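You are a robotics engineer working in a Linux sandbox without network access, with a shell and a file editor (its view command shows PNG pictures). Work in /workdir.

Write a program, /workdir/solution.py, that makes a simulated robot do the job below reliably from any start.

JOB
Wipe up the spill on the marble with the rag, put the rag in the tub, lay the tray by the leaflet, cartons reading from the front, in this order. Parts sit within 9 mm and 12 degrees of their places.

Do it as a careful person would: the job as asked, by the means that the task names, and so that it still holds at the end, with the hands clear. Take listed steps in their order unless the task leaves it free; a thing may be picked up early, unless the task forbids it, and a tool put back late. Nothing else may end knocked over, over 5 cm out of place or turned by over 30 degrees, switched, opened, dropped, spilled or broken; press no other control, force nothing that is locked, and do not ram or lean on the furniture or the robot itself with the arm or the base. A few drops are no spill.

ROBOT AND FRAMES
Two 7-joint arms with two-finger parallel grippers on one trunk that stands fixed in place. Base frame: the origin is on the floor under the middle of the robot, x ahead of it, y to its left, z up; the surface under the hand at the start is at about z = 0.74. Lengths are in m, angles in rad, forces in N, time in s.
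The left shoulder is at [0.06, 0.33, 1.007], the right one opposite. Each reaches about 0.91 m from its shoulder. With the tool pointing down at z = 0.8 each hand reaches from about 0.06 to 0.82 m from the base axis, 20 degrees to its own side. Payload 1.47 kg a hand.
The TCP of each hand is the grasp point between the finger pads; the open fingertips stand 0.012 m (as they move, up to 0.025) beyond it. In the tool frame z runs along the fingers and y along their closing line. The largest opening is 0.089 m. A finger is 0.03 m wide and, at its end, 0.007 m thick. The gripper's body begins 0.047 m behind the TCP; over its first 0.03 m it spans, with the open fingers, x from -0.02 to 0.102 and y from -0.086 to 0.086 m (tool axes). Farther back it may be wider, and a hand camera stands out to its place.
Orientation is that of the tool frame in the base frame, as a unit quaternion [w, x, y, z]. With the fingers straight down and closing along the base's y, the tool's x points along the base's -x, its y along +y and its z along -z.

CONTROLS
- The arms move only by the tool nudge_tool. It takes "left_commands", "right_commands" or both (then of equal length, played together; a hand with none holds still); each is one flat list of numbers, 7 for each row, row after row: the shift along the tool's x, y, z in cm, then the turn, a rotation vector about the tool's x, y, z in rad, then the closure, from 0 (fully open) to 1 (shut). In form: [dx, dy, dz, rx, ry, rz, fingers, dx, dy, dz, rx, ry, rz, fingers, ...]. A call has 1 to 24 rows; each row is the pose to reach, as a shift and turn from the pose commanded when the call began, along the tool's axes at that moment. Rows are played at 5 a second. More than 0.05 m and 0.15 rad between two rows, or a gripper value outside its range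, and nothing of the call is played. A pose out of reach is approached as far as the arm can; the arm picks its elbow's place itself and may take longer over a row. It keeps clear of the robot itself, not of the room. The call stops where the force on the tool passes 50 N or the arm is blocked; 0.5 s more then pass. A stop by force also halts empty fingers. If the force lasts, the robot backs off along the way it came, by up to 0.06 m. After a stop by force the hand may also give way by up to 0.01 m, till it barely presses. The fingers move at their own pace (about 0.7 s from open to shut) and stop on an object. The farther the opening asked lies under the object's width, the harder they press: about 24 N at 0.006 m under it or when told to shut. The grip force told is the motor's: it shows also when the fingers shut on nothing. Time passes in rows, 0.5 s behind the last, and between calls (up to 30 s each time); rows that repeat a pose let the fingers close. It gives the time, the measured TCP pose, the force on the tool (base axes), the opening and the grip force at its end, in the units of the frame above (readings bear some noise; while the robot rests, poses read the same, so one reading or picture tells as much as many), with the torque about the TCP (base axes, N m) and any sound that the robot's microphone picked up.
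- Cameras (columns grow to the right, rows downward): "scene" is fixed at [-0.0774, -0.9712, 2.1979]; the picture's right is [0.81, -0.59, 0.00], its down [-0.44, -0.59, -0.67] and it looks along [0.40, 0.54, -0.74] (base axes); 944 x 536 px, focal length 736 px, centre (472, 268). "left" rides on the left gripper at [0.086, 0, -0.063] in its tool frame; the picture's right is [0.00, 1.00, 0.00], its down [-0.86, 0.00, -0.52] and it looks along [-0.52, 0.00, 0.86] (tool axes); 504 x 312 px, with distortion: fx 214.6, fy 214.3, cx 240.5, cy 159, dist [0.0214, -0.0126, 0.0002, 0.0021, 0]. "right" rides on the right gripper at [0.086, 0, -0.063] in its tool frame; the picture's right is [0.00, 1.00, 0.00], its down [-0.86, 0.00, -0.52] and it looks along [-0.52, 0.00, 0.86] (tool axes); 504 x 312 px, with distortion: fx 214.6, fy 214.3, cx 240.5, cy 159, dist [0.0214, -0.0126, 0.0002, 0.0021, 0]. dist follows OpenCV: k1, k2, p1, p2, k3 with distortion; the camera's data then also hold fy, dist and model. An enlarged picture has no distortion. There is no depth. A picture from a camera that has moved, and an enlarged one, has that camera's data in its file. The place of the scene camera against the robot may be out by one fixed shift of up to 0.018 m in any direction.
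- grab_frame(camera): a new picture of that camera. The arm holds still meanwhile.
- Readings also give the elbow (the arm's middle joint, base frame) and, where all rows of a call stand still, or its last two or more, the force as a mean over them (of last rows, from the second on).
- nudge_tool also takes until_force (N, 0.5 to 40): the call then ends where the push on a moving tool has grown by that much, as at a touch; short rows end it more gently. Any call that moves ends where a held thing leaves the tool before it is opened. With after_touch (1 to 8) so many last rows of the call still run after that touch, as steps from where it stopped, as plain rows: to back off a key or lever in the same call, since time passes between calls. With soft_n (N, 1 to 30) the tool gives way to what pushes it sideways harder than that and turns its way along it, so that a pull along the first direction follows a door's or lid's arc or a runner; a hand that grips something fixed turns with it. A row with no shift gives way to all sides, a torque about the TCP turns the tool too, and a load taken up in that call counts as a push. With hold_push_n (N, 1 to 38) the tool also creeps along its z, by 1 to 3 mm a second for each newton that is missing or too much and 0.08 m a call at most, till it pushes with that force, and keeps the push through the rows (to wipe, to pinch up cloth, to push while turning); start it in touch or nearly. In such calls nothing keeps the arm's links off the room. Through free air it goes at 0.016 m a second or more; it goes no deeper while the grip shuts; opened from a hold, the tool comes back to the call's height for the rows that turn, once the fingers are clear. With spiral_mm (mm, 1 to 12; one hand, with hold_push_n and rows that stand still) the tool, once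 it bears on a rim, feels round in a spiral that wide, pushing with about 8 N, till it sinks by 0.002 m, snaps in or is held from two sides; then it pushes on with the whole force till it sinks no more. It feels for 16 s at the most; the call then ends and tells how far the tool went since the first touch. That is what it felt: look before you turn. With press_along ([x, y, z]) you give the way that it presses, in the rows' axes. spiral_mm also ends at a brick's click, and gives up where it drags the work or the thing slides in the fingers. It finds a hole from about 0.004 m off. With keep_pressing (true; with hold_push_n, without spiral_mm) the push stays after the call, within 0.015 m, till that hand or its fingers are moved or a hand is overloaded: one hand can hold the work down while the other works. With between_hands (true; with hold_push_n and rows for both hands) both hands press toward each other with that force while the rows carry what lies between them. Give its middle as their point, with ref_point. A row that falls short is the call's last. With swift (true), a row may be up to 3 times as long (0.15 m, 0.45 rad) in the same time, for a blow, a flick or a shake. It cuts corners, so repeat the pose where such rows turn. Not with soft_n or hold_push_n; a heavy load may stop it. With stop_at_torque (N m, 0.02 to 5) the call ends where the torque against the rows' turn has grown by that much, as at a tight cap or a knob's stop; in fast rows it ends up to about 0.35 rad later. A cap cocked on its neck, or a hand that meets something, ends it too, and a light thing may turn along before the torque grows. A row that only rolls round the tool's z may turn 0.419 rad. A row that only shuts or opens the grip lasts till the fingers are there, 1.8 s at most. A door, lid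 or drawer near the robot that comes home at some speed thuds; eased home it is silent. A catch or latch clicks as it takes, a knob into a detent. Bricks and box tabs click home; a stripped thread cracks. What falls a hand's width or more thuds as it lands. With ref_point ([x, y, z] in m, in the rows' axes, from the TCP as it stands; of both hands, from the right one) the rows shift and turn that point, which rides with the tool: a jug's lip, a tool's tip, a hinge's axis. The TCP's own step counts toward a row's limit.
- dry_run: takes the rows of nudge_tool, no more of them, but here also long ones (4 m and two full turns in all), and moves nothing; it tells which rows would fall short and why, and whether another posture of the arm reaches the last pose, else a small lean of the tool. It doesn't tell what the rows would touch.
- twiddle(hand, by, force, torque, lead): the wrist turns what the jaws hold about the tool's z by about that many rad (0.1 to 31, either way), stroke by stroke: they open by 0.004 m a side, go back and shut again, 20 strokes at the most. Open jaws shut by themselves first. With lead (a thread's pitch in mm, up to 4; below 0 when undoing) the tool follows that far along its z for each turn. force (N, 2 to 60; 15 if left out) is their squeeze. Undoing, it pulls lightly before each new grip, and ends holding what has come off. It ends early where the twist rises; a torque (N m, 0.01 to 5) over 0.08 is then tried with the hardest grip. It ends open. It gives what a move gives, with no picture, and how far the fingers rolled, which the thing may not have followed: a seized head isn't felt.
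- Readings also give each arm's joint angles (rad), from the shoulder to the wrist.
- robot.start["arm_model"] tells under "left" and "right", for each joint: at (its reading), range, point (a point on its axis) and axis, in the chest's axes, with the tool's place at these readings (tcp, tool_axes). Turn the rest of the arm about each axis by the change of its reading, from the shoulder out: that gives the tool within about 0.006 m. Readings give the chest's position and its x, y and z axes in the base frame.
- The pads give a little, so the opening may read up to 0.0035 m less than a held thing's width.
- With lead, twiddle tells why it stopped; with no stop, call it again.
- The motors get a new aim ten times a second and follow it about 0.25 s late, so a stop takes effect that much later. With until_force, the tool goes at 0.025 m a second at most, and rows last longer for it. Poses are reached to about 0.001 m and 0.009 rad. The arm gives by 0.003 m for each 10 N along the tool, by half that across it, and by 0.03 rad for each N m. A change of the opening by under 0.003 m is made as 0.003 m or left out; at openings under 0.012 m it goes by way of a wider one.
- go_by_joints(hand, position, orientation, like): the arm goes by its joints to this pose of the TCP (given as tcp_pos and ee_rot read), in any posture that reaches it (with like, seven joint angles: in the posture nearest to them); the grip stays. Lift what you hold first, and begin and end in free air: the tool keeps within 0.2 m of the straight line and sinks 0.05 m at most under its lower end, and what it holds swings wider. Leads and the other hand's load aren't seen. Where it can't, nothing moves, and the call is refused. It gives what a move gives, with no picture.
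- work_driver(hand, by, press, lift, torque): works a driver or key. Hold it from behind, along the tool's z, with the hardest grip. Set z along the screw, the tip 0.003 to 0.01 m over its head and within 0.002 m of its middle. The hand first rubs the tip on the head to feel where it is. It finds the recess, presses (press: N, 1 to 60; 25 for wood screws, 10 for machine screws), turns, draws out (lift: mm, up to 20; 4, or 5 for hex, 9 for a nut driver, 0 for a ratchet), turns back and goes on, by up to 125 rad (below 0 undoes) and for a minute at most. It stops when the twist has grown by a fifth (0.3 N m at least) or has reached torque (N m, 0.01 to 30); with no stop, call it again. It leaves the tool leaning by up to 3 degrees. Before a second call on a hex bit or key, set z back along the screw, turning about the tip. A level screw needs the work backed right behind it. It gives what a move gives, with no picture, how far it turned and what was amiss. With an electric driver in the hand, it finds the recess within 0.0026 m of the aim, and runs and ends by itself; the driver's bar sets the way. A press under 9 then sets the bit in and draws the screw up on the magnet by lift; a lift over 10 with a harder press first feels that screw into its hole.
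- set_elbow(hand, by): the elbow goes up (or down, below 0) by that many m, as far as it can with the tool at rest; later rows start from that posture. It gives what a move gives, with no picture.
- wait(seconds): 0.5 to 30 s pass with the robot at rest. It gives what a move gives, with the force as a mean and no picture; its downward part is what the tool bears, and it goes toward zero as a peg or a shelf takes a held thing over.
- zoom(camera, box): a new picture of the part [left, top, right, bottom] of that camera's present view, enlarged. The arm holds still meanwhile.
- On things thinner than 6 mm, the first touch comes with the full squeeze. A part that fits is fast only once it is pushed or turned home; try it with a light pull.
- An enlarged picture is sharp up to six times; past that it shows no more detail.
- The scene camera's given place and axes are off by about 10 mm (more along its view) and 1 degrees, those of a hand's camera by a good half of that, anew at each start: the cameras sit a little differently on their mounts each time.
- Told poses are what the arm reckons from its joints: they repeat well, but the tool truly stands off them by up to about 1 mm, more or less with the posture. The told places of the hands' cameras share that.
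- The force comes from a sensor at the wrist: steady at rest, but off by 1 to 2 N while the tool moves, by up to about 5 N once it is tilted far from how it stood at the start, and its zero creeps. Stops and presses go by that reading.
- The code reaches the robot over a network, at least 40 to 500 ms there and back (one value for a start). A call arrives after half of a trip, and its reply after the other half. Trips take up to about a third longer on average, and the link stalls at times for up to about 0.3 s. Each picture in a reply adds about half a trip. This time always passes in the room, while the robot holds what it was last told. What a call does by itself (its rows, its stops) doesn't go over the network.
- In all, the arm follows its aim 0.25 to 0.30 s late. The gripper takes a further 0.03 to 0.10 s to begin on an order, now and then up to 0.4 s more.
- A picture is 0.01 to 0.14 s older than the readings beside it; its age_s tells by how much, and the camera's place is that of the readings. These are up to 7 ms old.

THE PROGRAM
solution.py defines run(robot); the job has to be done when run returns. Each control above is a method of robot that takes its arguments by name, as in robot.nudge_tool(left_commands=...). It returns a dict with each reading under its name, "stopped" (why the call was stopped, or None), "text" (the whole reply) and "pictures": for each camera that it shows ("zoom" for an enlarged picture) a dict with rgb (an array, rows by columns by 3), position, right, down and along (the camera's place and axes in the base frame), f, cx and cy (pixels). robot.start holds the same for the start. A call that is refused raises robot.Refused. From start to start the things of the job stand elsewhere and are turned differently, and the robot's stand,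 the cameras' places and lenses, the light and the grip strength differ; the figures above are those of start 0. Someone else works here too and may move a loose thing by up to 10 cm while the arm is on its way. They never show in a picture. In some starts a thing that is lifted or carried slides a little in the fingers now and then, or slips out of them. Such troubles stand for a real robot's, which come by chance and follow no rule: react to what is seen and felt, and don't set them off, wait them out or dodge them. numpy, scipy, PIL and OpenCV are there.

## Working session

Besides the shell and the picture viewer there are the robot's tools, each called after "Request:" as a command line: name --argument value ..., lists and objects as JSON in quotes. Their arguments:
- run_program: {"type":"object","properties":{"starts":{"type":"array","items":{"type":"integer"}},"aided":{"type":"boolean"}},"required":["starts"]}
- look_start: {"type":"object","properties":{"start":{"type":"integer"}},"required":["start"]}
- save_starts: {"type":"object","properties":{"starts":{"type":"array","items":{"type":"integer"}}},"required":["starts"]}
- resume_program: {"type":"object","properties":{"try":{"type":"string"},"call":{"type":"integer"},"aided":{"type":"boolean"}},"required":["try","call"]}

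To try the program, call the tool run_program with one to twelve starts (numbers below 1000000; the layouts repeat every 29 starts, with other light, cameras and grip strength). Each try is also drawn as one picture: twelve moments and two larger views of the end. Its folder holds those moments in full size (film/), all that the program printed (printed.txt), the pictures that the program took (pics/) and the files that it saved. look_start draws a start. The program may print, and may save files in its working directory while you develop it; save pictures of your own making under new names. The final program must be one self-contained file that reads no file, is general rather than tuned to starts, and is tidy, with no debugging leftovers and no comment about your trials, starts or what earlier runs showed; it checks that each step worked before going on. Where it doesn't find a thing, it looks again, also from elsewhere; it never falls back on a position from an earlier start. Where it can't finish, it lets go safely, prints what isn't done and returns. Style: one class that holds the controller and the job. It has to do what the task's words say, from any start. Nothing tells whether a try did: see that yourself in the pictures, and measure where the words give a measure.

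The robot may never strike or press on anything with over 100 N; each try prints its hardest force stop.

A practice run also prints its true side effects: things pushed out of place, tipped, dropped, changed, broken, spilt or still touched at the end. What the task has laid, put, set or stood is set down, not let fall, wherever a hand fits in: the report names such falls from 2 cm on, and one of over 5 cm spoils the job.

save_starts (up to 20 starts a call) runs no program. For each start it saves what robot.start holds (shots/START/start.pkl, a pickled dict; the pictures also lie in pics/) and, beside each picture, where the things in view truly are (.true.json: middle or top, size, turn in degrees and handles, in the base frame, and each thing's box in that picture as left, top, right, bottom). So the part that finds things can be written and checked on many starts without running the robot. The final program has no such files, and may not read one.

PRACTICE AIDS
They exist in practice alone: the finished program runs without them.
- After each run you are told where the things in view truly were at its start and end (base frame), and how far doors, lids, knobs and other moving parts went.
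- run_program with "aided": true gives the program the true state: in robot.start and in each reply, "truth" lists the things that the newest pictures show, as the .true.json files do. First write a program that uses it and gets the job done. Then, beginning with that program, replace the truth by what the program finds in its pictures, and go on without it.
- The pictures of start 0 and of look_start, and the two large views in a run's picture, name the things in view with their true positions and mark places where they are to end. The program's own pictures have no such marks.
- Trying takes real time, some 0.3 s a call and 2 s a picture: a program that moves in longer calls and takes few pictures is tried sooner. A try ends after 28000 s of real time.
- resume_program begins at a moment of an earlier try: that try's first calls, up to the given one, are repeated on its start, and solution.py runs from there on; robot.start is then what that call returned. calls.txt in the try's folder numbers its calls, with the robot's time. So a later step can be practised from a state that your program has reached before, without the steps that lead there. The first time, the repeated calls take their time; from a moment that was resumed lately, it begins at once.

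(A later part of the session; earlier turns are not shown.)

```bash
cd /workdir && cat src/d_job.py | head -420
```

```text
class TrayJob:
    """Works the robot and does the job. What goes wrong beyond mending raises RuntimeError."""

    def __init__(self, robot):
        self.robot = robot
        self.state = dict(robot.start)
        self.closure = {hand: 0.0 for hand in SIDE}
        self.mount = {hand: np.zeros(6) for hand in SIDE}
        self.white = {}                 # the marble's colour in each hand's camera
        self.parked = set()
        self.held = None                # the thing in a hand: hand, name, width, where it was taken, its points
        self.unmoved = None             # a part that looked amiss from close by, but then was found as before
        self.things = {}                # the pose in which each thing was last seen
        self.missed = set()             # things that are no longer where they were last seen
        self.spill = np.zeros((0, 3))   # points of the marble that are wet
        self.spots = block(np.arange(0.40, 0.83, 0.02), np.arange(-0.34, 0.55, 0.02), (TABLE,))
        self.bare = np.zeros(len(self.spots), bool)     # which of the spots were seen to be marble

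    # ---- moving

    def call(self, control, **arguments):
        reply = getattr(self.robot, control)(**arguments)
        self.state.update(reply)
        return reply

    def tool(self, hand):
        matrix = frame(self.state[hand + "_tcp_pos"])
        matrix[:3, :3] = Rotation.from_quat(np.roll(self.state[hand + "_ee_rot"], -1)).as_matrix()
        return matrix

    def pose(self, hand):
        return unwound(hand, tool_pose(self.tool(hand)))

    def opening(self, hand):
        return self.state[hand + "_opening"]

    def play(self, hand, poses, closures=None, **options):
        """Runs the tool through the poses, a row each; gives the reason if it was stopped."""
        closures = closures or [self.closure[hand]] * len(poses)
        self.parked.discard(hand)
        for first in range(0, len(poses), 24):
            inverse, rows = np.linalg.inv(self.tool(hand)), []
            for pose, closure in zip(poses[first:first + 24], closures[first:]):
                change = inverse @ tool_frame(pose)
                rows += [*change[:3, 3] * 100, *Rotation.from_matrix(change[:3, :3]).as_rotvec(), closure]
            self.closure[hand] = rows[-1]
            stopped = self.call("nudge_tool", **{hand + "_commands": [float(x) for x in rows]}, **options)["stopped"]
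            if self.held and (self.opening(self.held.hand) < self.held.least or "left the tool" in (stopped or "")):
                self.held.least = np.inf
                raise RuntimeError(f"the {self.held.name} slipped out of the hand")
            if stopped:
                return stopped
        return None

    def glide(self, hand, corners, step=0.04, turn=0.11, **options):
        """Goes straight from corner to corner, easing into each; gives the reason if it was stopped."""
        poses = [self.pose(hand)]
        for corner in corners:
            corner = unwound(hand, corner)
            if abs(corner - poses[-1]).max() > 2e-4:
                leg = between(poses[-1], corner, step, turn)
                poses += [(poses[-1] + leg[0]) / 2] + leg[:-1] + [0.8 * corner + 0.2 * ([poses[-1]] + leg)[-2], corner]
        while len(poses) > 1:
            stopped = self.play(hand, poses[1:23], **options)
            if stopped:
                return stopped
            if len(poses) > 23 and self.miss(hand, poses[22]) > 0.008:
                return "out of reach"
            poses = poses[22:]
        return None

    def miss(self, hand, pose):
        """How far the tool is from a pose; a turn counts by what it does 0.1 m away."""
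        change = np.linalg.inv(self.tool(hand)) @ tool_frame(pose)
        return max(np.linalg.norm(change[:3, 3]), 0.1 * Rotation.from_matrix(change[:3, :3]).magnitude())

    def swing(self, hand, pose):
        """Goes to a pose high over the table by the joints, into the posture with the elbow up; False if refused."""
        like = [-SIDE[hand] * bearing(hand, pose), 0.2, 0, 1.8, 0, 1.1, SIDE[hand] * sway(hand, pose)]
        turn = np.roll(Rotation.from_matrix(tool_frame(pose)[:3, :3]).as_quat(), 1)
        self.parked.discard(hand)
        try:
            self.call("go_by_joints", hand=hand, position=pose[:3].tolist(), orientation=turn.tolist(),
                      like=[float(q) for q in like])
        except self.robot.Refused:
            return False
        return self.miss(hand, pose) < 0.005

    def station(self, hand, pose):
        """Goes to a pose high over the table."""
        if not self.swing(hand, pose):
            self.glide(hand, [pose])

    def park(self, hand):
        if hand not in self.parked:
            self.travel(hand, np.array([0.38, 0.48 * SIDE[hand], 1.06, PI, 0.0]), alone=False)
            self.parked.add(hand)

    def obstacles(self, *left_out):
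        return {name: pose for name, pose in self.things.items()
                if name not in left_out and not (self.held and name == self.held.name)}

    def hand_points(self, hand):
        """Points on the hand and on what it holds, in the tool frame."""
        points = gripper_points(self.opening(hand))
        if self.held and self.held.hand == hand:
            points = np.r_[points, self.held.points]
        return points

    def untwist(self, hand):
        """Brings an empty hand up in front of the robot, and its arm into the usual posture."""
        home, here = np.array([0.42, 0.25 * SIDE[hand], 1.05, PI, 0.0]), self.pose(hand)
        self.glide(hand, find_route(hand, here, home, self.hand_points(hand), self.obstacles())
                   or [raised(here, max(0.0, 0.95 - here[2]))])
        self.station(hand, home)

    def travel(self, hand, goal, alone=True):
        """Takes the tool to a pose, clear of all things and with the other arm out of the way."""
        if alone:
            self.park("left" if hand == "right" else "right")
        for attempt in range(3):
            joints = self.state[hand + "_joint angles"]
            route = find_route(hand, self.pose(hand), goal, self.hand_points(hand), self.obstacles())
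            if not self.held and (route is None or attempt == 2 or abs(joints[2]) > 1.3 or abs(joints[4]) > 2.7):
                self.untwist(hand)
                route = find_route(hand, self.pose(hand), goal, self.hand_points(hand), self.obstacles())
            if route is None:
                break
            stopped = self.glide(hand, route, step=0.03 if self.held else 0.04)
            if not stopped and 0.0015 < self.miss(hand, goal) < 0.02:
                self.glide(hand, [goal])
            if self.miss(hand, goal) < 0.004:
                return
        raise RuntimeError(f"the {hand} hand found no way to {np.round(goal[:3], 2)}")

    def jaws(self, hand, opening):
        self.play(hand, [self.pose(hand)], [float(np.clip(1 - opening / WIDEST, 0, 1))])

    def lower(self, hand, pose, force=3.0, step=0.003):
        """Goes gently to a pose below the tool; True if something was touched on the way."""
        return bool(self.play(hand, between(self.pose(hand), unwound(hand, pose), step), until_force=force))

    def rise(self, hand, by):
        return self.glide(hand, [raised(self.pose(hand), by)], step=0.025)

    def release(self):
        """Opens the hand and lifts it off what it held."""
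        held, self.held = self.held, None
        thing = self.tool(held.hand) @ held.pose
        self.things[held.name] = thing if held.name in PLACES else resting(held.name, thing[:2, 3], yaw_of(thing))
        self.jaws(held.hand, held.width + {"rag": 0.04, "tray": 0.011}.get(held.name, 0.005))
        self.rise(held.hand, 0.09)

    def let_go(self):
        """Sets what is in the hand down where it was taken, else right here; what has slipped out counts as missed."""
        held = self.held
        for back in (True, False):
            if held and held.name != "tray" and self.opening(held.hand) >= held.least:
                try:
                    if back:
                        self.travel(held.hand, raised(held.origin, held.lift))
                    self.lower(held.hand, raised(self.pose(held.hand), TABLE + 0.015 - self.pose(held.hand)[2]))
                    break
                except RuntimeError as trouble:
                    print(trouble)
        if held:
            self.release()
            self.things[held.name] = resting(held.name, self.things[held.name][:2, 3], yaw_of(self.things[held.name]))
            self.missed.add(held.name)

    # ---- seeing

    def develop(self, hand, picture):
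        """Makes a view of a picture: the camera's mount corrected, the fingers masked out, the colours added."""
        view = remount(straighten(picture), self.mount[hand])
        view.hand = hand
        margin = max(2, round(view.f / 100))
        for piece in finger_blocks(self.opening(hand)):
            view.valid &= ~morph(painted(view, apply(self.tool(hand), piece)), cv2.MORPH_DILATE, margin)
        if self.held and self.held.name == "rag":
            view.valid &= ~morph(colour_mask(add_colours(view, self.white[hand]), "rag", 2), cv2.MORPH_DILATE, margin + 2)
        return add_colours(view, self.white[hand]) if hand in self.white else view

    def snap(self, hand):
        return self.develop(hand, self.call("grab_frame", camera=hand)["pictures"][hand])

    def zoom(self, view, points):
        """An enlarged view round these points, by the camera that took the view and has not moved since."""
        pixels, size = project(view, points), np.array(view.rgb.shape[1::-1])
        part = max((np.ptp(pixels, axis=0) * 1.35 + 16) / size)
        if part > 0.8:
            return view
        box = size * max(part, 0.25)
        corner = np.clip((pixels.min(0) + pixels.max(0) - box) / 2, 0, size - box)
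        reply = self.call("zoom", camera=view.hand, box=[int(v) for v in (*corner, *corner + box)])
        return self.develop(view.hand, reply["pictures"]["zoom"])

    def within(self, name, xy, margin=0.0):
        """Whether a spot lies within the footprint of a thing."""
        if name not in self.things:
            return False
        x, y, _ = apply(np.linalg.inv(self.things[name]), (xy[0], xy[1], self.things[name][2, 3]))
        return footprint_distance(KIND[name], x, y) < margin

    def floor_at(self, xy):
        return TABLE + TRAY_FLOOR * (self.within("tray", xy) or self.within("tub", xy))

    def on_table(self, view, point):
        """False for a point off the working part of the table, or one that is only a picture on the leaflet."""
        if "leaflet" in self.things:
            line = np.linspace(view.position, point, 60)
            if distance("leaflet", self.things["leaflet"], line).min() < -0.005:
                return False
        return 0.28 < point[0] < 1.05 and -0.65 < point[1] < 0.8

    def propped(self, view, name, pose):
        """Fits a part anew if it can't lie flat where it is seen, as on a rim; gives the sightings that come of it."""
        things = {other: known for other, known in self.obstacles(name).items() if other not in self.missed}
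        rest = settled(name, pose, things, view.position)
        if abs(rest[2, 3] - pose[2, 3]) < 0.002:
            return []
        rest, agreement = refit(view, name, settled(name, refit(view, name, rest)[0], things, view.position))
        return [(rest, agreement + (0.04 if rest[2, 3] < pose[2, 3] + 0.012 else 0.08))]

    def sightings(self, view, name, least):
        """The poses in which a view may show a thing, as (pose, agreement), best first."""
        found = []
        if KIND[name] in LOGO and name in self.things and share_seen(view, extent(name, self.things[name])) > 0.5:
            found.append(sight_carton(view, name, self.things[name]))
        for level in range(3):
            found += [sighting for sighting in SIGHT[KIND[name]](view, name, level, self.floor_at)
                      if self.on_table(view, sighting[0][:3, 3])]
            if any(agreement > 0.93 for _, agreement in found):
                break
        for pose, agreement in distinct(found, 0.002)[:4]:
            if name in PLACES and agreement > 0.2:
                found += self.propped(view, name, pose)
        return distinct([sighting for sighting in found if sighting[1] > least], 0.03)

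    def locate(self, view, name):
        """Measures a thing in an enlarged part of the view and notes its pose; False if it isn't plain to see."""
        guesses = [pose for pose, _ in self.sightings(view, name, 0.45)[:2]]
        known = self.things.get(name)
        if known is not None and name not in self.missed and all(gap(known, guess) > 0.02 for guess in guesses):
            guesses.append(known)
        for guess in guesses:
            if share_seen(view, extent(name, guess)) < 0.75:
                continue
            close = self.zoom(view, extent(name, guess))
            for pose, _ in self.sightings(close, name, 0.7 if KIND[name] in LOGO else 0.84):
                if share_seen(close, extent(name, pose)) < (0.75 if name in ("tray", "tub") else 0.9):
                    continue
                if KIND[name] in LOGO:
                    pose = read_print(close, name, pose)
                elif name == "tray":
                    ahead = FRONT if known is None else yaw_of(known)
                    pose = resting(name, pose[:2, 3], ahead + wrap(yaw_of(pose) - ahead, PI))
                if pose is not None:
                    self.things[name] = pose
                    self.missed.discard(name)
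                    return True
        return False

    def backing(self, view, name, pose=None):
        """The part of a thing's outline, as far as it is in view, that shows its colour."""
        area = painted(view, apply(self.things[name] if pose is None else pose, HULL[KIND[name]])) & view.valid
        return colour_mask(view, name, 2)[area].mean() if area.sum() > 20 else 1.0

    def refresh(self, view, *left_out):
        """Notices the things in a view that are no longer where they were."""
        for name, known in self.obstacles("leaflet", *left_out).items():
            slack = {"rag": 0.025}.get(name, 0.008) + 0.015 * np.linalg.norm(known[:3, 3] - view.position)
            seen = [pose for pose, _ in self.sightings(view, name, 0.8) if share_seen(view, extent(name, pose)) > 0.85]
            if seen and all(gap(pose, known) > slack for pose in seen) and self.locate(view, name):
                continue
            if not seen and share_seen(view, extent(name, known)) > 0.9 and self.backing(view, name) < 0.05:
                self.missed.add(name)

    def views_of(self, target, reach, hand=None):
        """Takes a hand's camera to one place after another from which it sees a point; yields the views."""
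        hands = [self.held.hand] if self.held else [hand] if hand else sorted(
            SIDE, key=lambda h: np.linalg.norm(target - SHOULDER[h]) + 0.15 * (h in self.parked))
        for hand in hands:
            for pose in viewpoints(hand, np.asarray(target), reach, 0.6 if self.held else 0.0):
                tools = frames([pose])
                points = carried(tools, self.hand_points(hand))
                if (np.isfinite(strain(hand, tools)[0]) and points[..., 2].min() > TABLE + 0.075
                        and clearance(points, self.obstacles())[0] > 0.025):
                    self.travel(hand, pose)
                    if not self.held and self.opening(hand) < 0.08:
                        self.jaws(hand, WIDEST)
                    yield self.snap(hand)

    def look_at(self, name, hand=None, tries=4):
        """Looks for a thing where it was last seen, from several sides if need be; gives the view that showed it."""
        reach = 0.36 if self.held else {"tray": 0.32, "tub": 0.3, "long": 0.27, "rag": 0.27}.get(KIND[name], 0.24)
        for view in itertools.islice(self.views_of(self.things[name][:3, 3], reach, hand), tries):
            self.refresh(view, name)
            if self.locate(view, name):
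                return view
        return None

    def find(self, name, hand=None):
        """Measures a thing anew, searching the whole table if it has to; gives the view that showed it."""
        view = self.look_at(name, hand) if name in self.things else None
        if view:
            return view
        for y, x in itertools.product((0.1, 0.4, -0.25), (0.5, 0.72)):
            for view in itertools.islice(self.views_of(np.array([x, y, TABLE]), 0.42), 2):
                if self.locate(view, name):
                    return self.look_at(name, hand) or view
        raise RuntimeError(f"the {name} is nowhere to be seen")

    def find_missed(self):
        for name in sorted(self.missed):
            if name in self.missed:
                self.find(name)

    def survey(self):
        """Sets up both hands' cameras on the marble and finds all things."""
        self.station("right", np.array([0.38, -0.48, 1.06, PI, 0.0]))
        self.parked.add("right")
        views = []
        for hand, y in (("left", 0.25), ("right", -0.2)):
            self.park("left" if hand == "right" else "right")
            views += self.set_up_camera(hand, y)
            if "leaflet" not in self.things:
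                self.look_for_leaflet(views, hand, y)
            for name in KIND:
                if name not in self.things and name != "leaflet":
                    self.locate(views[-1], name)
        for view in views:
            self.bare |= sample(morph(view.valid & (view.saturation < 0.08) & (view.shade > 0.6), cv2.MORPH_ERODE, 3),
                                project(view, self.spots)) > 0.9
        for name in KIND.keys() - self.things.keys():
            hints = [(agreement * share_seen(view, extent(name, pose)), pose)
                     for view in views for pose, agreement in self.sightings(view, name, 0.3)]
            if hints:
                self.things[name] = max(hints, key=lambda hint: hint[0])[1]
            self.missed.add(name)
        self.find_missed()
        self.spill = max((self.wet_points(view, 0.4, largest=True) for view in views), key=len)

    def view_from(self, hand, camera, yaw, lean):
        pose = np.array([0, 0, 0, yaw, lean], float)
        pose[:3] = camera - apply(tool_frame(pose), CAMERA)
        self.station(hand, pose)
        return self.snap(hand)

    def set_up_camera(self, hand, y):
        """Learns how a hand's camera sits and how it shows colours; gives the views that it took for that."""
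        views = []
        for stations in (((0.45, 0, 1.06, 0.5), (0.46, -0.1, 1.1, 1), (0.46, 0.12, 1.1, 1), (0.45, 0, 1.06, 1.5)),
                         ((0.42, 0.08, 1.04, 1.25), (0.42, -0.08, 1.04, 0.75))):
            views += [self.view_from(hand, (x, y + dy, z), turn * PI, 0.3) for x, dy, z, turn in stations]
            views.append(self.view_from(hand, (0.7, y, 1.2), PI, 0.55))
            white = marble_colour(views)
            mount, left_over = calibrate([add_colours(view, white) for view in views], (0.5, y))
            if left_over < 0.0006:
                self.mount[hand], self.white[hand] = mount, white
                return [remount(view, mount) for view in views]
        raise RuntimeError(f"the {hand} camera's pictures of the marble do not agree")

    def look_for_leaflet(self, views, hand, y):
        for shift in (-0.2, 0.15, None):
            pose = find_leaflet(views[-1:])
            if pose is not None:
                self.things["leaflet"] = pose
                return
            if shift is None:
                raise RuntimeError("the leaflet is nowhere to be seen")
            views.append(self.view_from(hand, (0.62, y + shift, 1.2), PI, 0.8))

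    def wet_points(self, view, saturation, largest=False):
        """Points of the marble, 4 mm apart, that a view shows in the spill's colour."""
        hue, spread, _ = COLOUR["spill"]
        mask = view.valid & (abs(wrap(view.hue - hue, 360)) < spread + 4) & (view.saturation > saturation)
        for name, pose in self.obstacles("leaflet").items():
            mask &= ~morph(painted(view, extent(name, pose)), cv2.MORPH_DILATE, 1 + int(4 * millimetre(view, pose)))
        found = []
        for blob in blobs(morph(mask, cv2.MORPH_OPEN, 1), 12):
            points = np.unique(np.round(unproject(view, pixels_of(filled(blob)), TABLE) / 0.004), axis=0) * 0.004
            if self.on_table(view, points.mean(0)) and np.ptp(points, axis=0).max() < 0.25:
                found.append(points)
        if largest:
            found = sorted(found, key=len)[-1:]
        return np.concatenate(found + [np.zeros((0, 3))])

    # ---- moving things

    def plan(self, name, start, goals, things):
        """The best hand and grip to take a thing from start to one of the goals; None if there is none."""
        best = None
        for hand in SIDE:
            taking, picks = grip_costs(hand, name, start, things)
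            taking += [np.inf if grip.steep and not lying(start) else grip.cost + 0.5 * (hand in self.parked)
                       for grip in GRIPS[KIND[name]]]
            for goal in goals if np.isfinite(taking).any() else ():
                leaving, places = grip_costs(hand, name, goal, things)
                k = (taking + leaving).argmin()
                if taking[k] + leaving[k] < (best.cost if best else np.inf):
                    best = SimpleNamespace(cost=taking[k] + leaving[k], hand=hand, grip=GRIPS[KIND[name]][k],
                                           pick=picks[k], place=places[k], goal=goal)
        return best

    def free_spots(self, name, keep_out):
        """Spots of dry marble with room for a thing and the fingers, away from the points in keep_out."""
        room = np.full(len(self.spots), 0.15)
        for other, pose in self.obstacles(name).items():
            x, y, _ = apply(np.linalg.inv(frame(pose[:3, 3], yaw_of(pose))), self.spots).T
            room = np.minimum(room, footprint_distance(KIND[other], x, y) - 0.03 * (other == "leaflet" or lying(pose)))
        for point in np.r_[keep_out, self.spill[::5]]:
            room = np.minimum(room, np.linalg.norm(self.spots[:, :2] - point[:2], axis=1))
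        room -= np.linalg.norm(SIZE[KIND[name]][:2]) / 2
        free = self.bare & (room > 0.025)
        return self.spots[free], room[free]

    def plan_aside(self, name, goal, keep_out):
```

```bash
cd /workdir && sed -n 420,810p src/d_job.py; grep -v -e Traceback -e ResourceWarning -e 'File "' -e 'Exception ignored' -e 'd=glob' tmp/fuzz.txt
```

```text
    def plan_aside(self, name, goal, keep_out):
        """A plan that sets a thing on a free spot, if it can be on one from where it then gets to its goal."""
        start, things = self.things[name], self.obstacles(name)
        spots, room = self.free_spots(name, keep_out)
        costs = (np.linalg.norm(spots[:, :2] - start[:2, 3], axis=1) + np.linalg.norm(spots[:, :2] - goal[:2, 3], axis=1)
                 + 2 * np.linalg.norm(spots[:, :2] - (0.45, 0.05), axis=1) - 5 * np.minimum(room, 0.06))
        tried, plans = [], []
        for spot in spots[np.argsort(costs)]:
            if len(tried) < 8 and all(np.linalg.norm(spot - other) > 0.06 for other in tried):
                tried.append(spot)
                yaws = (0,) if KIND[name] == "bottle" else np.arange(8) * PI / 4
                stops = [(resting(name, spot, yaw), 0) for yaw in yaws]
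                if lying(start):
                    stops += [(frame((*spot[:2], TABLE + 0.0115), yaw, PI / 2), 20) for yaw in np.arange(4) * PI / 2]
                for stop, extra in stops:
                    first = self.plan(name, start, [stop], things)
                    if first and lying(stop):
                        second = self.plan(name, stop, [resting(name, spot)], things)
                    else:
                        second = first and self.plan(name, stop, [goal], things)
                    if first:
                        plans.append((first.cost + extra + (second.cost if second else 30) + 0.3 * len(tried), first))
                if plans and min(cost for cost, _ in plans) < 8:
                    break
        return min(plans, key=lambda plan: plan[0])[1] if plans else None

    def in_the_way(self, name, goal):
        """A loose part that lies on a thing's goal, or keeps the fingers from the thing or the goal."""
        others = [other for other in self.obstacles(name) if other in PLACES]
        for other in others:
            if distance(other, self.things[other], rim_points(name, goal, 0.004)).min() < 0.003 or gap(goal, self.things[other]) < 0.02:
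                return other
        for pose in (self.things[name], goal):
            def approachable(*gone):
                return any(np.isfinite(grip_costs(hand, name, pose, self.obstacles(name, *gone))[0]).any() for hand in SIDE)
            if not approachable():
                near = sorted(others, key=lambda other: distance(other, self.things[other], rim_points(name, pose)).min())
                return next((other for other in near[:4] if approachable(other)), near[0])
        return None

    def still_there(self, hand, name):
        """Looks from close by whether a thing is where it was seen; gives its pose as now measured, else None."""
        view, known = self.snap(hand), self.things[name]
        if name in PLACES:
            pose, agreement = refit(view, name, known)
            if agreement > 0.72 and gap(pose, known) < 0.006 and abs(wrap(yaw_of(pose) - yaw_of(known))) < 0.1:
                return pose
        if (name not in PLACES or name == self.unmoved) and self.backing(view, name) > 0.3:
            return known
        return None

    def pick(self, name, plan):
        """Takes a thing as planned; False if it isn't there or isn't caught."""
        hand, grip, known = plan.hand, plan.grip, self.things[name]
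        self.travel(hand, raised(plan.pick, 0.09))
        now = self.still_there(hand, name)
        if now is None:
            return False
        grasp = plan.pick + np.r_[(now - known)[:2, 3] * 0.6 * flat(name, known), 0, 0, 0]
        sides = np.arange(0.0025, 0.0086, 0.0005)
        room = [clearance(carried(frames([grasp]), gripper_points(grip.width + 2 * side)), self.obstacles(name))[0] + 0.002
                for side in sides]
        self.jaws(hand, grip.width + 2 * sides[np.argmax(np.minimum(sides, room))])
        top = extent(name, known)[:, 2].max() + tip_length(grip.width) + 0.015 * np.sin(abs(grasp[4])) + 0.006
        self.glide(hand, [raised(grasp, top - grasp[2])], step=0.02)
        if self.still_there(hand, name) is not None:
            self.lower(hand, grasp, force=4, step=0.004)
            if self.miss(hand, grasp) < 0.005:
                self.jaws(hand, max(0.0, grip.width - 0.008))
                if abs(self.opening(hand) - grip.width + 0.001) < 0.004:
                    inside = np.linalg.inv(grip.tool)
                    self.held = SimpleNamespace(hand=hand, name=name, width=grip.width, least=grip.width - 0.0065, pose=inside,
                                                origin=grasp, lift=0.035, points=rim_points(name, inside))
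                    return True
                self.jaws(hand, max(self.opening(hand), grip.width) + 0.006)
        self.rise(hand, 0.09)
        return False

    def put(self, plan):
        """Carries the part in the hand to the plan's goal and sets it down there."""
        hand, place = plan.hand, plan.place
        self.rise(hand, 0.035)
        self.travel(hand, raised(place, 0.032))
        self.glide(hand, [raised(place, 0.024)], step=0.02)
        if not self.lower(hand, raised(place, 0.004), step=0.004):
            self.lower(hand, raised(place, -0.008), step=0.0015)
        if self.pose(hand)[2] > place[2] + 0.0115 and self.within("tray", plan.goal[:2, 3]):
            self.rise(hand, 0.02)
            raise RuntimeError(f"the {self.held.name} met something above its place")
        self.release()

    def look_over(self, names):
        """Measures these parts; those on the tray together with it, from one place as far as it can."""
        on_tray = [name for name in names if self.within("tray", self.things[name][:2, 3], 0.03)]
        view = self.find("tray") if on_tray else None
        for name in [name for name in names if not (name in on_tray and self.locate(view, name))]:
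            self.find(name)

    def carry_out(self, name, plan):
        """Moves a part as planned and sees where it ends, and after a mishap also how things lie on the tray."""
        before, names = self.things[name], [name]
        try:
            if self.pick(name, plan):
                self.put(plan)
        except RuntimeError as trouble:
            print(trouble)
            self.let_go()
            names = [other for other in PLACES if other != name and self.within("tray", self.things[other][:2, 3])] + names
        self.look_over(names)
        self.unmoved = name if gap(self.things[name], before) < 0.004 else None

    def place_of(self, name):
        tray = self.things["tray"]
        return resting(name, apply(tray, (*PLACES[name], 0)), yaw_of(tray), TABLE + TRAY_FLOOR)

    def sits(self, name, shift, turn):
        pose, place = self.things[name], self.place_of(name)
        straight = KIND[name] == "bottle" or abs(wrap(yaw_of(pose) - yaw_of(place))) < np.radians(turn)
        return name not in self.missed and gap(pose, place) < shift and straight and flat(name, pose)

    def set_aside(self, name, keep_out):
        """Moves a part to a free spot, away from the points in keep_out."""
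        self.find(name)
        for _ in range(4):
            plan = self.plan_aside(name, self.place_of(name), keep_out)
            if plan is None:
                break
            self.carry_out(name, plan)
            if gap(self.things[name], plan.goal) < 0.015:
                return
        raise RuntimeError(f"the {name} could not be moved out of the way")

    def lay(self, name):
        """Brings a part to its place on the tray."""
        self.find_missed()
        self.look_over([name])
        for attempt in range(10):
            if self.sits(name, *((0.004, 4) if attempt < 4 else (0.007, 9))):
                return
            self.find_missed()
            goal = self.place_of(name)
            blocker = self.in_the_way(name, goal)
            if blocker:
                self.set_aside(blocker, np.r_[rim_points(name, goal), rim_points(name, self.things[name])])
                self.look_over([name])
                continue
            plan = self.plan(name, self.things[name], [goal], self.obstacles(name))
            if plan is None or not flat(name, self.things[name]):
                plan = self.plan_aside(name, goal, np.zeros((0, 3))) or plan
            if plan is None:
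                break
            self.carry_out(name, plan)
        raise RuntimeError(f"the {name} could not be brought to its place")

    # ---- the rag

    def take_rag(self):
        """Pinches the rag up by its middle."""
        for attempt in range(6):
            least = self.backing(self.find("rag"), "rag") * (0.75 if attempt < 3 else 0.4)
            rag, things = self.things["rag"], self.obstacles("rag")
            hand = min(SIDE, key=lambda h: np.linalg.norm(rag[:3, 3] - SHOULDER[h]))
            yaw = PI + wrap(yaw_of(rag), PI / 2)
            poses = [np.array([rag[0, 3] + dx, rag[1, 3] + dy, TABLE + 0.02, yaw + turn, lean])
                     for lean, (dx, dy), turn in itertools.product((0, 0.25), ((0, 0), (0.02, 0), (-0.02, 0), (0, 0.02), (0, -0.02)),
                                                                   (0, PI / 2, -PI / 2))]
            tools = frames(poses)
            can = np.isfinite(strain(hand, tools)) & (clearance(carried(tools, gripper_points(0.075)), things) > 0.006)
            pose = poses[can.argmax()]
            self.travel(hand, raised(pose, 0.1))
            self.jaws(hand, 0.075)
            if self.backing(self.snap(hand), "rag") < least:
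                continue
            self.glide(hand, [raised(pose, 0.035)], step=0.02)
            if self.backing(self.snap(hand), "rag") < least:
                continue
            self.lower(hand, raised(pose, -0.008), force=4, step=0.004)
            self.play(hand, [self.pose(hand)] * 6, hold_push_n=6)
            self.play(hand, [self.pose(hand)] * 10, list(np.minimum(np.linspace(0.25, 1.35, 10), 1)), hold_push_n=6)
            self.rise(hand, 0.12)
            if self.opening(hand) > 0.002:
                hanging = block(np.linspace(-0.07, 0.07, 9), np.linspace(-0.055, 0.055, 7), (0.0, 0.04, 0.08))
                self.held = SimpleNamespace(hand=hand, name="rag", width=0.02, least=0.002, pose=np.eye(4), origin=pose,
                                            lift=0.12, points=hanging)
                return
        raise RuntimeError("the rag could not be picked up")

    def look_at_spill(self, saturation):
        """Measures what there is of the spill; the view must show all of where it was."""
        middle = (self.spill.min(0) + self.spill.max(0)) / 2
        area = middle + circle(np.linalg.norm(self.spill - middle, axis=1).max() + 0.025, 0)
        for view in self.views_of(middle, 0.36 if self.held else 0.28):
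            if share_seen(view, area) > 0.98:
                self.refresh(view)
                points = self.wet_points(self.zoom(view, area), saturation)
                return points[np.linalg.norm(points - middle, axis=1) < 0.12]
        raise RuntimeError("the spill can't be seen from anywhere")

    def rub(self, points):
        """Wipes twice over these points, in lanes side by side, with the rag in the hand."""
        hand = self.held.hand
        low, high = points[:, 0].min(), points[:, 0].max()
        lanes = max(2, int(np.ceil((high - low) / 0.028)))
        track = []
        for k, x in enumerate(low + (np.arange(lanes) + 0.5) * (high - low) / lanes):
            near = points[abs(points[:, 0] - x) < max(0.022, abs(points[:, 0] - x).min() + 0.001), 1]
            ys = np.arange(near.min() - 0.008, near.max() + 0.014, 0.012)
            poses = np.array([(x, y, TABLE + 0.03, PI, 0) for y in ys[::(-1) ** k]])
            room = clearance(carried(frames(poses), gripper_points(0.02)), self.obstacles())
            track += list(poses[room >= min(0.015, room.max())])
        self.travel(hand, raised(track[0], 0.1))
        self.glide(hand, [raised(track[0], 0.03)], step=0.02)
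        self.lower(hand, raised(track[0], -0.005), force=4, step=0.004)
        track += track[::-1]
        track = [pose for a, b in zip(track, track[1:]) for pose in between(a, b, 0.015)]
        for first in range(0, len(track), 24):
            height = self.pose(hand)[2]
            self.play(hand, [raised(pose, height - pose[2]) for pose in track[first:first + 24]], hold_push_n=8)
        self.rise(hand, 0.1)

    def clear_for_wiping(self):
        """Moves the parts that the rag could brush against."""
        for _ in range(2 * len(PLACES)):
            self.find_missed()
            zone = np.concatenate([self.spill[::3] + shift for shift in block((-0.04, 0.04), (-0.03, 0.03), (0,))])
            near = [name for name in PLACES if distance(name, self.things[name], zone).min() < 0.035]
            if not near:
                return
            self.set_aside(near[0], np.r_[zone[::4], self.tray_sweep()])

    def wipe(self):
        if not len(self.spill):
            raise RuntimeError("the spill is nowhere to be seen")
        self.clear_for_wiping()
        self.spill = wet = self.look_at_spill(0.25)
        for _ in range(7):
            try:
                if not self.held:
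                    self.clear_for_wiping()
                    self.take_rag()
                self.rub(wet)
                wet = self.look_at_spill(0.13)
            except RuntimeError as trouble:
                print(trouble)
                self.let_go()
            if len(wet) < 3:
                self.spill = np.zeros((0, 3))
                return
        raise RuntimeError("the marble is still wet")

    def rag_in_tub(self):
        if not self.locate(self.find("tub"), "rag"):
            self.find("rag")
        return self.within("tub", self.things["rag"][:2, 3], -0.05)

    def stow_rag(self):
        for _ in range(4):
            try:
                if not self.held:
                    self.take_rag()
                hand = self.held.hand
                self.find("tub", hand)
                tub = self.things["tub"]
                poses = [tool_pose(frame((*tub[:2, 3], TABLE + 0.02), yaw_of(tub) + turn, PI + lean) @ frame((0, 0, -0.025)))
                         for lean, turn in itertools.product((0, 0.2, 0.4, 0.6), np.arange(4) * PI / 2)]
                costs = strain(hand, frames([raised(pose, 0.12) for pose in poses])) + [pose[4] for pose in poses]
                pose = poses[costs.argmin()]
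                self.travel(hand, raised(pose, 0.11))
                self.glide(hand, [raised(pose, 0.03)], step=0.015)
                self.lower(hand, raised(pose, -0.015), step=0.004)
                self.release()
            except RuntimeError as trouble:
                print(trouble)
                self.let_go()
            if self.rag_in_tub():
                return
        raise RuntimeError("the rag could not be put in the tub")

    # ---- the tray

    def tray_skew(self):
        return wrap(yaw_of(self.things["tray"]) - FRONT, PI)

    def tray_sweep(self):
        """Points round the room that the tray needs to be turned square, if it isn't."""
        if abs(self.tray_skew()) < SKEW:
            return np.zeros((0, 3))
        return self.things["tray"][:3, 3] + np.r_[circle(0.16, 0), circle(0.12, 0)]

    def plan_tray(self):
        """How to slide the tray square to the robot: the cheapest way, with the parts that must first be moved."""
        tray, things = self.things["tray"], self.obstacles("tray", "rag")
        feet = {name: rim_points(name, pose, 0.02) for name, pose in things.items()}
        start = np.array([*tray[:2, 3], yaw_of(tray)])

        def room(track, points):
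            x, y = np.moveaxis(points[None, :, :2] - track[:, None, :2], -1, 0)
            c, s = np.cos(track[:, 2:]), np.sin(track[:, 2:])
            return footprint_distance("tray", c * x + s * y, c * y - s * x).min(1)

        ways = []
        turns = [turn for turn in -self.tray_skew() + np.array([0, PI, -PI]) if abs(turn) < 2.0]
        for (dx, dy, turn), shift_first in itertools.product(block(*[np.arange(-6, 7) * 0.015] * 2, turns), (False, True)):
            end = start + (dx, dy, turn)
            corners = [start, start + (dx, dy, 0), end] if shift_first else [start, end]
            track = np.concatenate([np.linspace(a, b, 14) for a, b in zip(corners, corners[1:])])
            if track[:, 0].min() < min(0.49, start[0]) or end[0] > 0.66:
                continue
            rooms = {name: room(track, points) for name, points in feet.items()}
            blockers = [name for name, r in rooms.items() if r.min() < min(0.008, r[0] - 0.001)]
            tight = sum(max(0.0, 0.025 - r[-1]) for name, r in rooms.items() if name not in blockers)
            if all(name in PLACES for name in blockers):
                cost = 5 * len(blockers) + 20 * np.hypot(dx, dy) + abs(turn) + 60 * tight + 8 * np.hypot(*end[:2] - (0.56, 0.1))
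                ways.append((cost, corners, track, blockers))
        for _, corners, track, blockers in sorted(ways, key=lambda way: way[0])[:40]:
            poses = np.array([resting("tray", step, step[2]) for step in track])
            others, best = self.obstacles("tray", *blockers), (np.inf,)
            for hand, grip in itertools.product(SIDE, GRIPS["tray"]):
                tools = poses @ grip.tool
                cost = grip.cost + max(strain(hand, tools).max(), strain(hand, frame((0, 0, 0.09)) @ tools).max())
                if cost < best[0] and clearance(carried(tools, gripper_points(0.022)), others).min() > 0.003:
                    best = (cost, hand, grip)
            if len(best) > 1:
                return SimpleNamespace(hand=best[1], grip=best[2], pick=tool_pose(tray @ best[2].tool), track=poses,
                                       blockers=blockers)
        return None

    def square_tray(self):
        """Turns the tray, if need be, so that a long side faces the robot and is its front."""
        for _ in range(8):
            self.find_missed()
            self.find("tray")
            plan = self.plan_tray() if abs(self.tray_skew()) > SKEW else None
            if plan is None:
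                break
            if plan.blockers:
                self.set_aside(plan.blockers[0], np.concatenate([rim_points("tray", pose, 0.04) for pose in plan.track[::3]]))
            elif self.pick("tray", plan):
                self.slide_tray(plan)
        if abs(self.tray_skew()) > PI / 4:
            raise RuntimeError("the tray could not be turned to face the front")
        self.things["tray"] = resting("tray", self.things["tray"][:2, 3], FRONT + self.tray_skew())

    def slide_tray(self, plan):
        poses = [self.pose(plan.hand)]
        for pose in plan.track:
            poses += between(poses[-1], unwound(plan.hand, tool_pose(pose @ plan.grip.tool)), 0.015, 0.08)
        try:
            self.play(plan.hand, poses[1:])
        except RuntimeError as trouble:
            print(trouble)
        self.release()

    def lay_tray(self):
        """Lays the parts in the leaflet's order, then looks the whole over and mends what is amiss."""
        self.square_tray()
        amiss = list(PLACES)
        for turn in range(4):
            for name in amiss:
                self.lay(name)
                print(f"the {name} is in its place")
            self.look_over(PLACES)
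            amiss = [name for name in PLACES if not self.sits(name, *((0.005, 6) if turn == 0 else (0.007, 9)))]
            if not amiss:
                return
        raise RuntimeError("still out of place: " + ", ".join(amiss))

    def run(self):
        steps = [("finding the things", self.survey), ("wiping up the spill", self.wipe),
                 ("putting the rag in the tub", self.stow_rag), ("laying the tray", self.lay_tray)]
        try:
            while steps:
                steps[0][1]()
                print("done:", steps.pop(0)[0])
        except (RuntimeError, self.robot.Refused) as trouble:
            print(f"stopped, because {trouble}; not done:", ", ".join(title for title, _ in steps))
        try:
            self.let_go()
            for hand in SIDE:
                self.park(hand)
        except (RuntimeError, self.robot.Refused) as trouble:
            print(f"the hands are not parked, because {trouble}")


def run(robot):
    TrayJob(robot).run()
FALSE runs/018_start15 13 rag 1.0 0.03 True
FALSE runs/018_start14 314 rag 1.0 0.028 False
FALSE runs/018_start15 326 shower cap 0.76 0.384 False
FALSE runs/018_start15 454 shampoo 1.06 0.033 False
FALSE runs/018_start15 460 shampoo 1.06 0.035 False
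FALSE runs/018_start2 254 rag 1.0 0.031 False
FALSE runs/020_start29 95 rag 1.0 0.029 False
FALSE runs/020_start37 48 rag 1.0 0.025 False
27951
```

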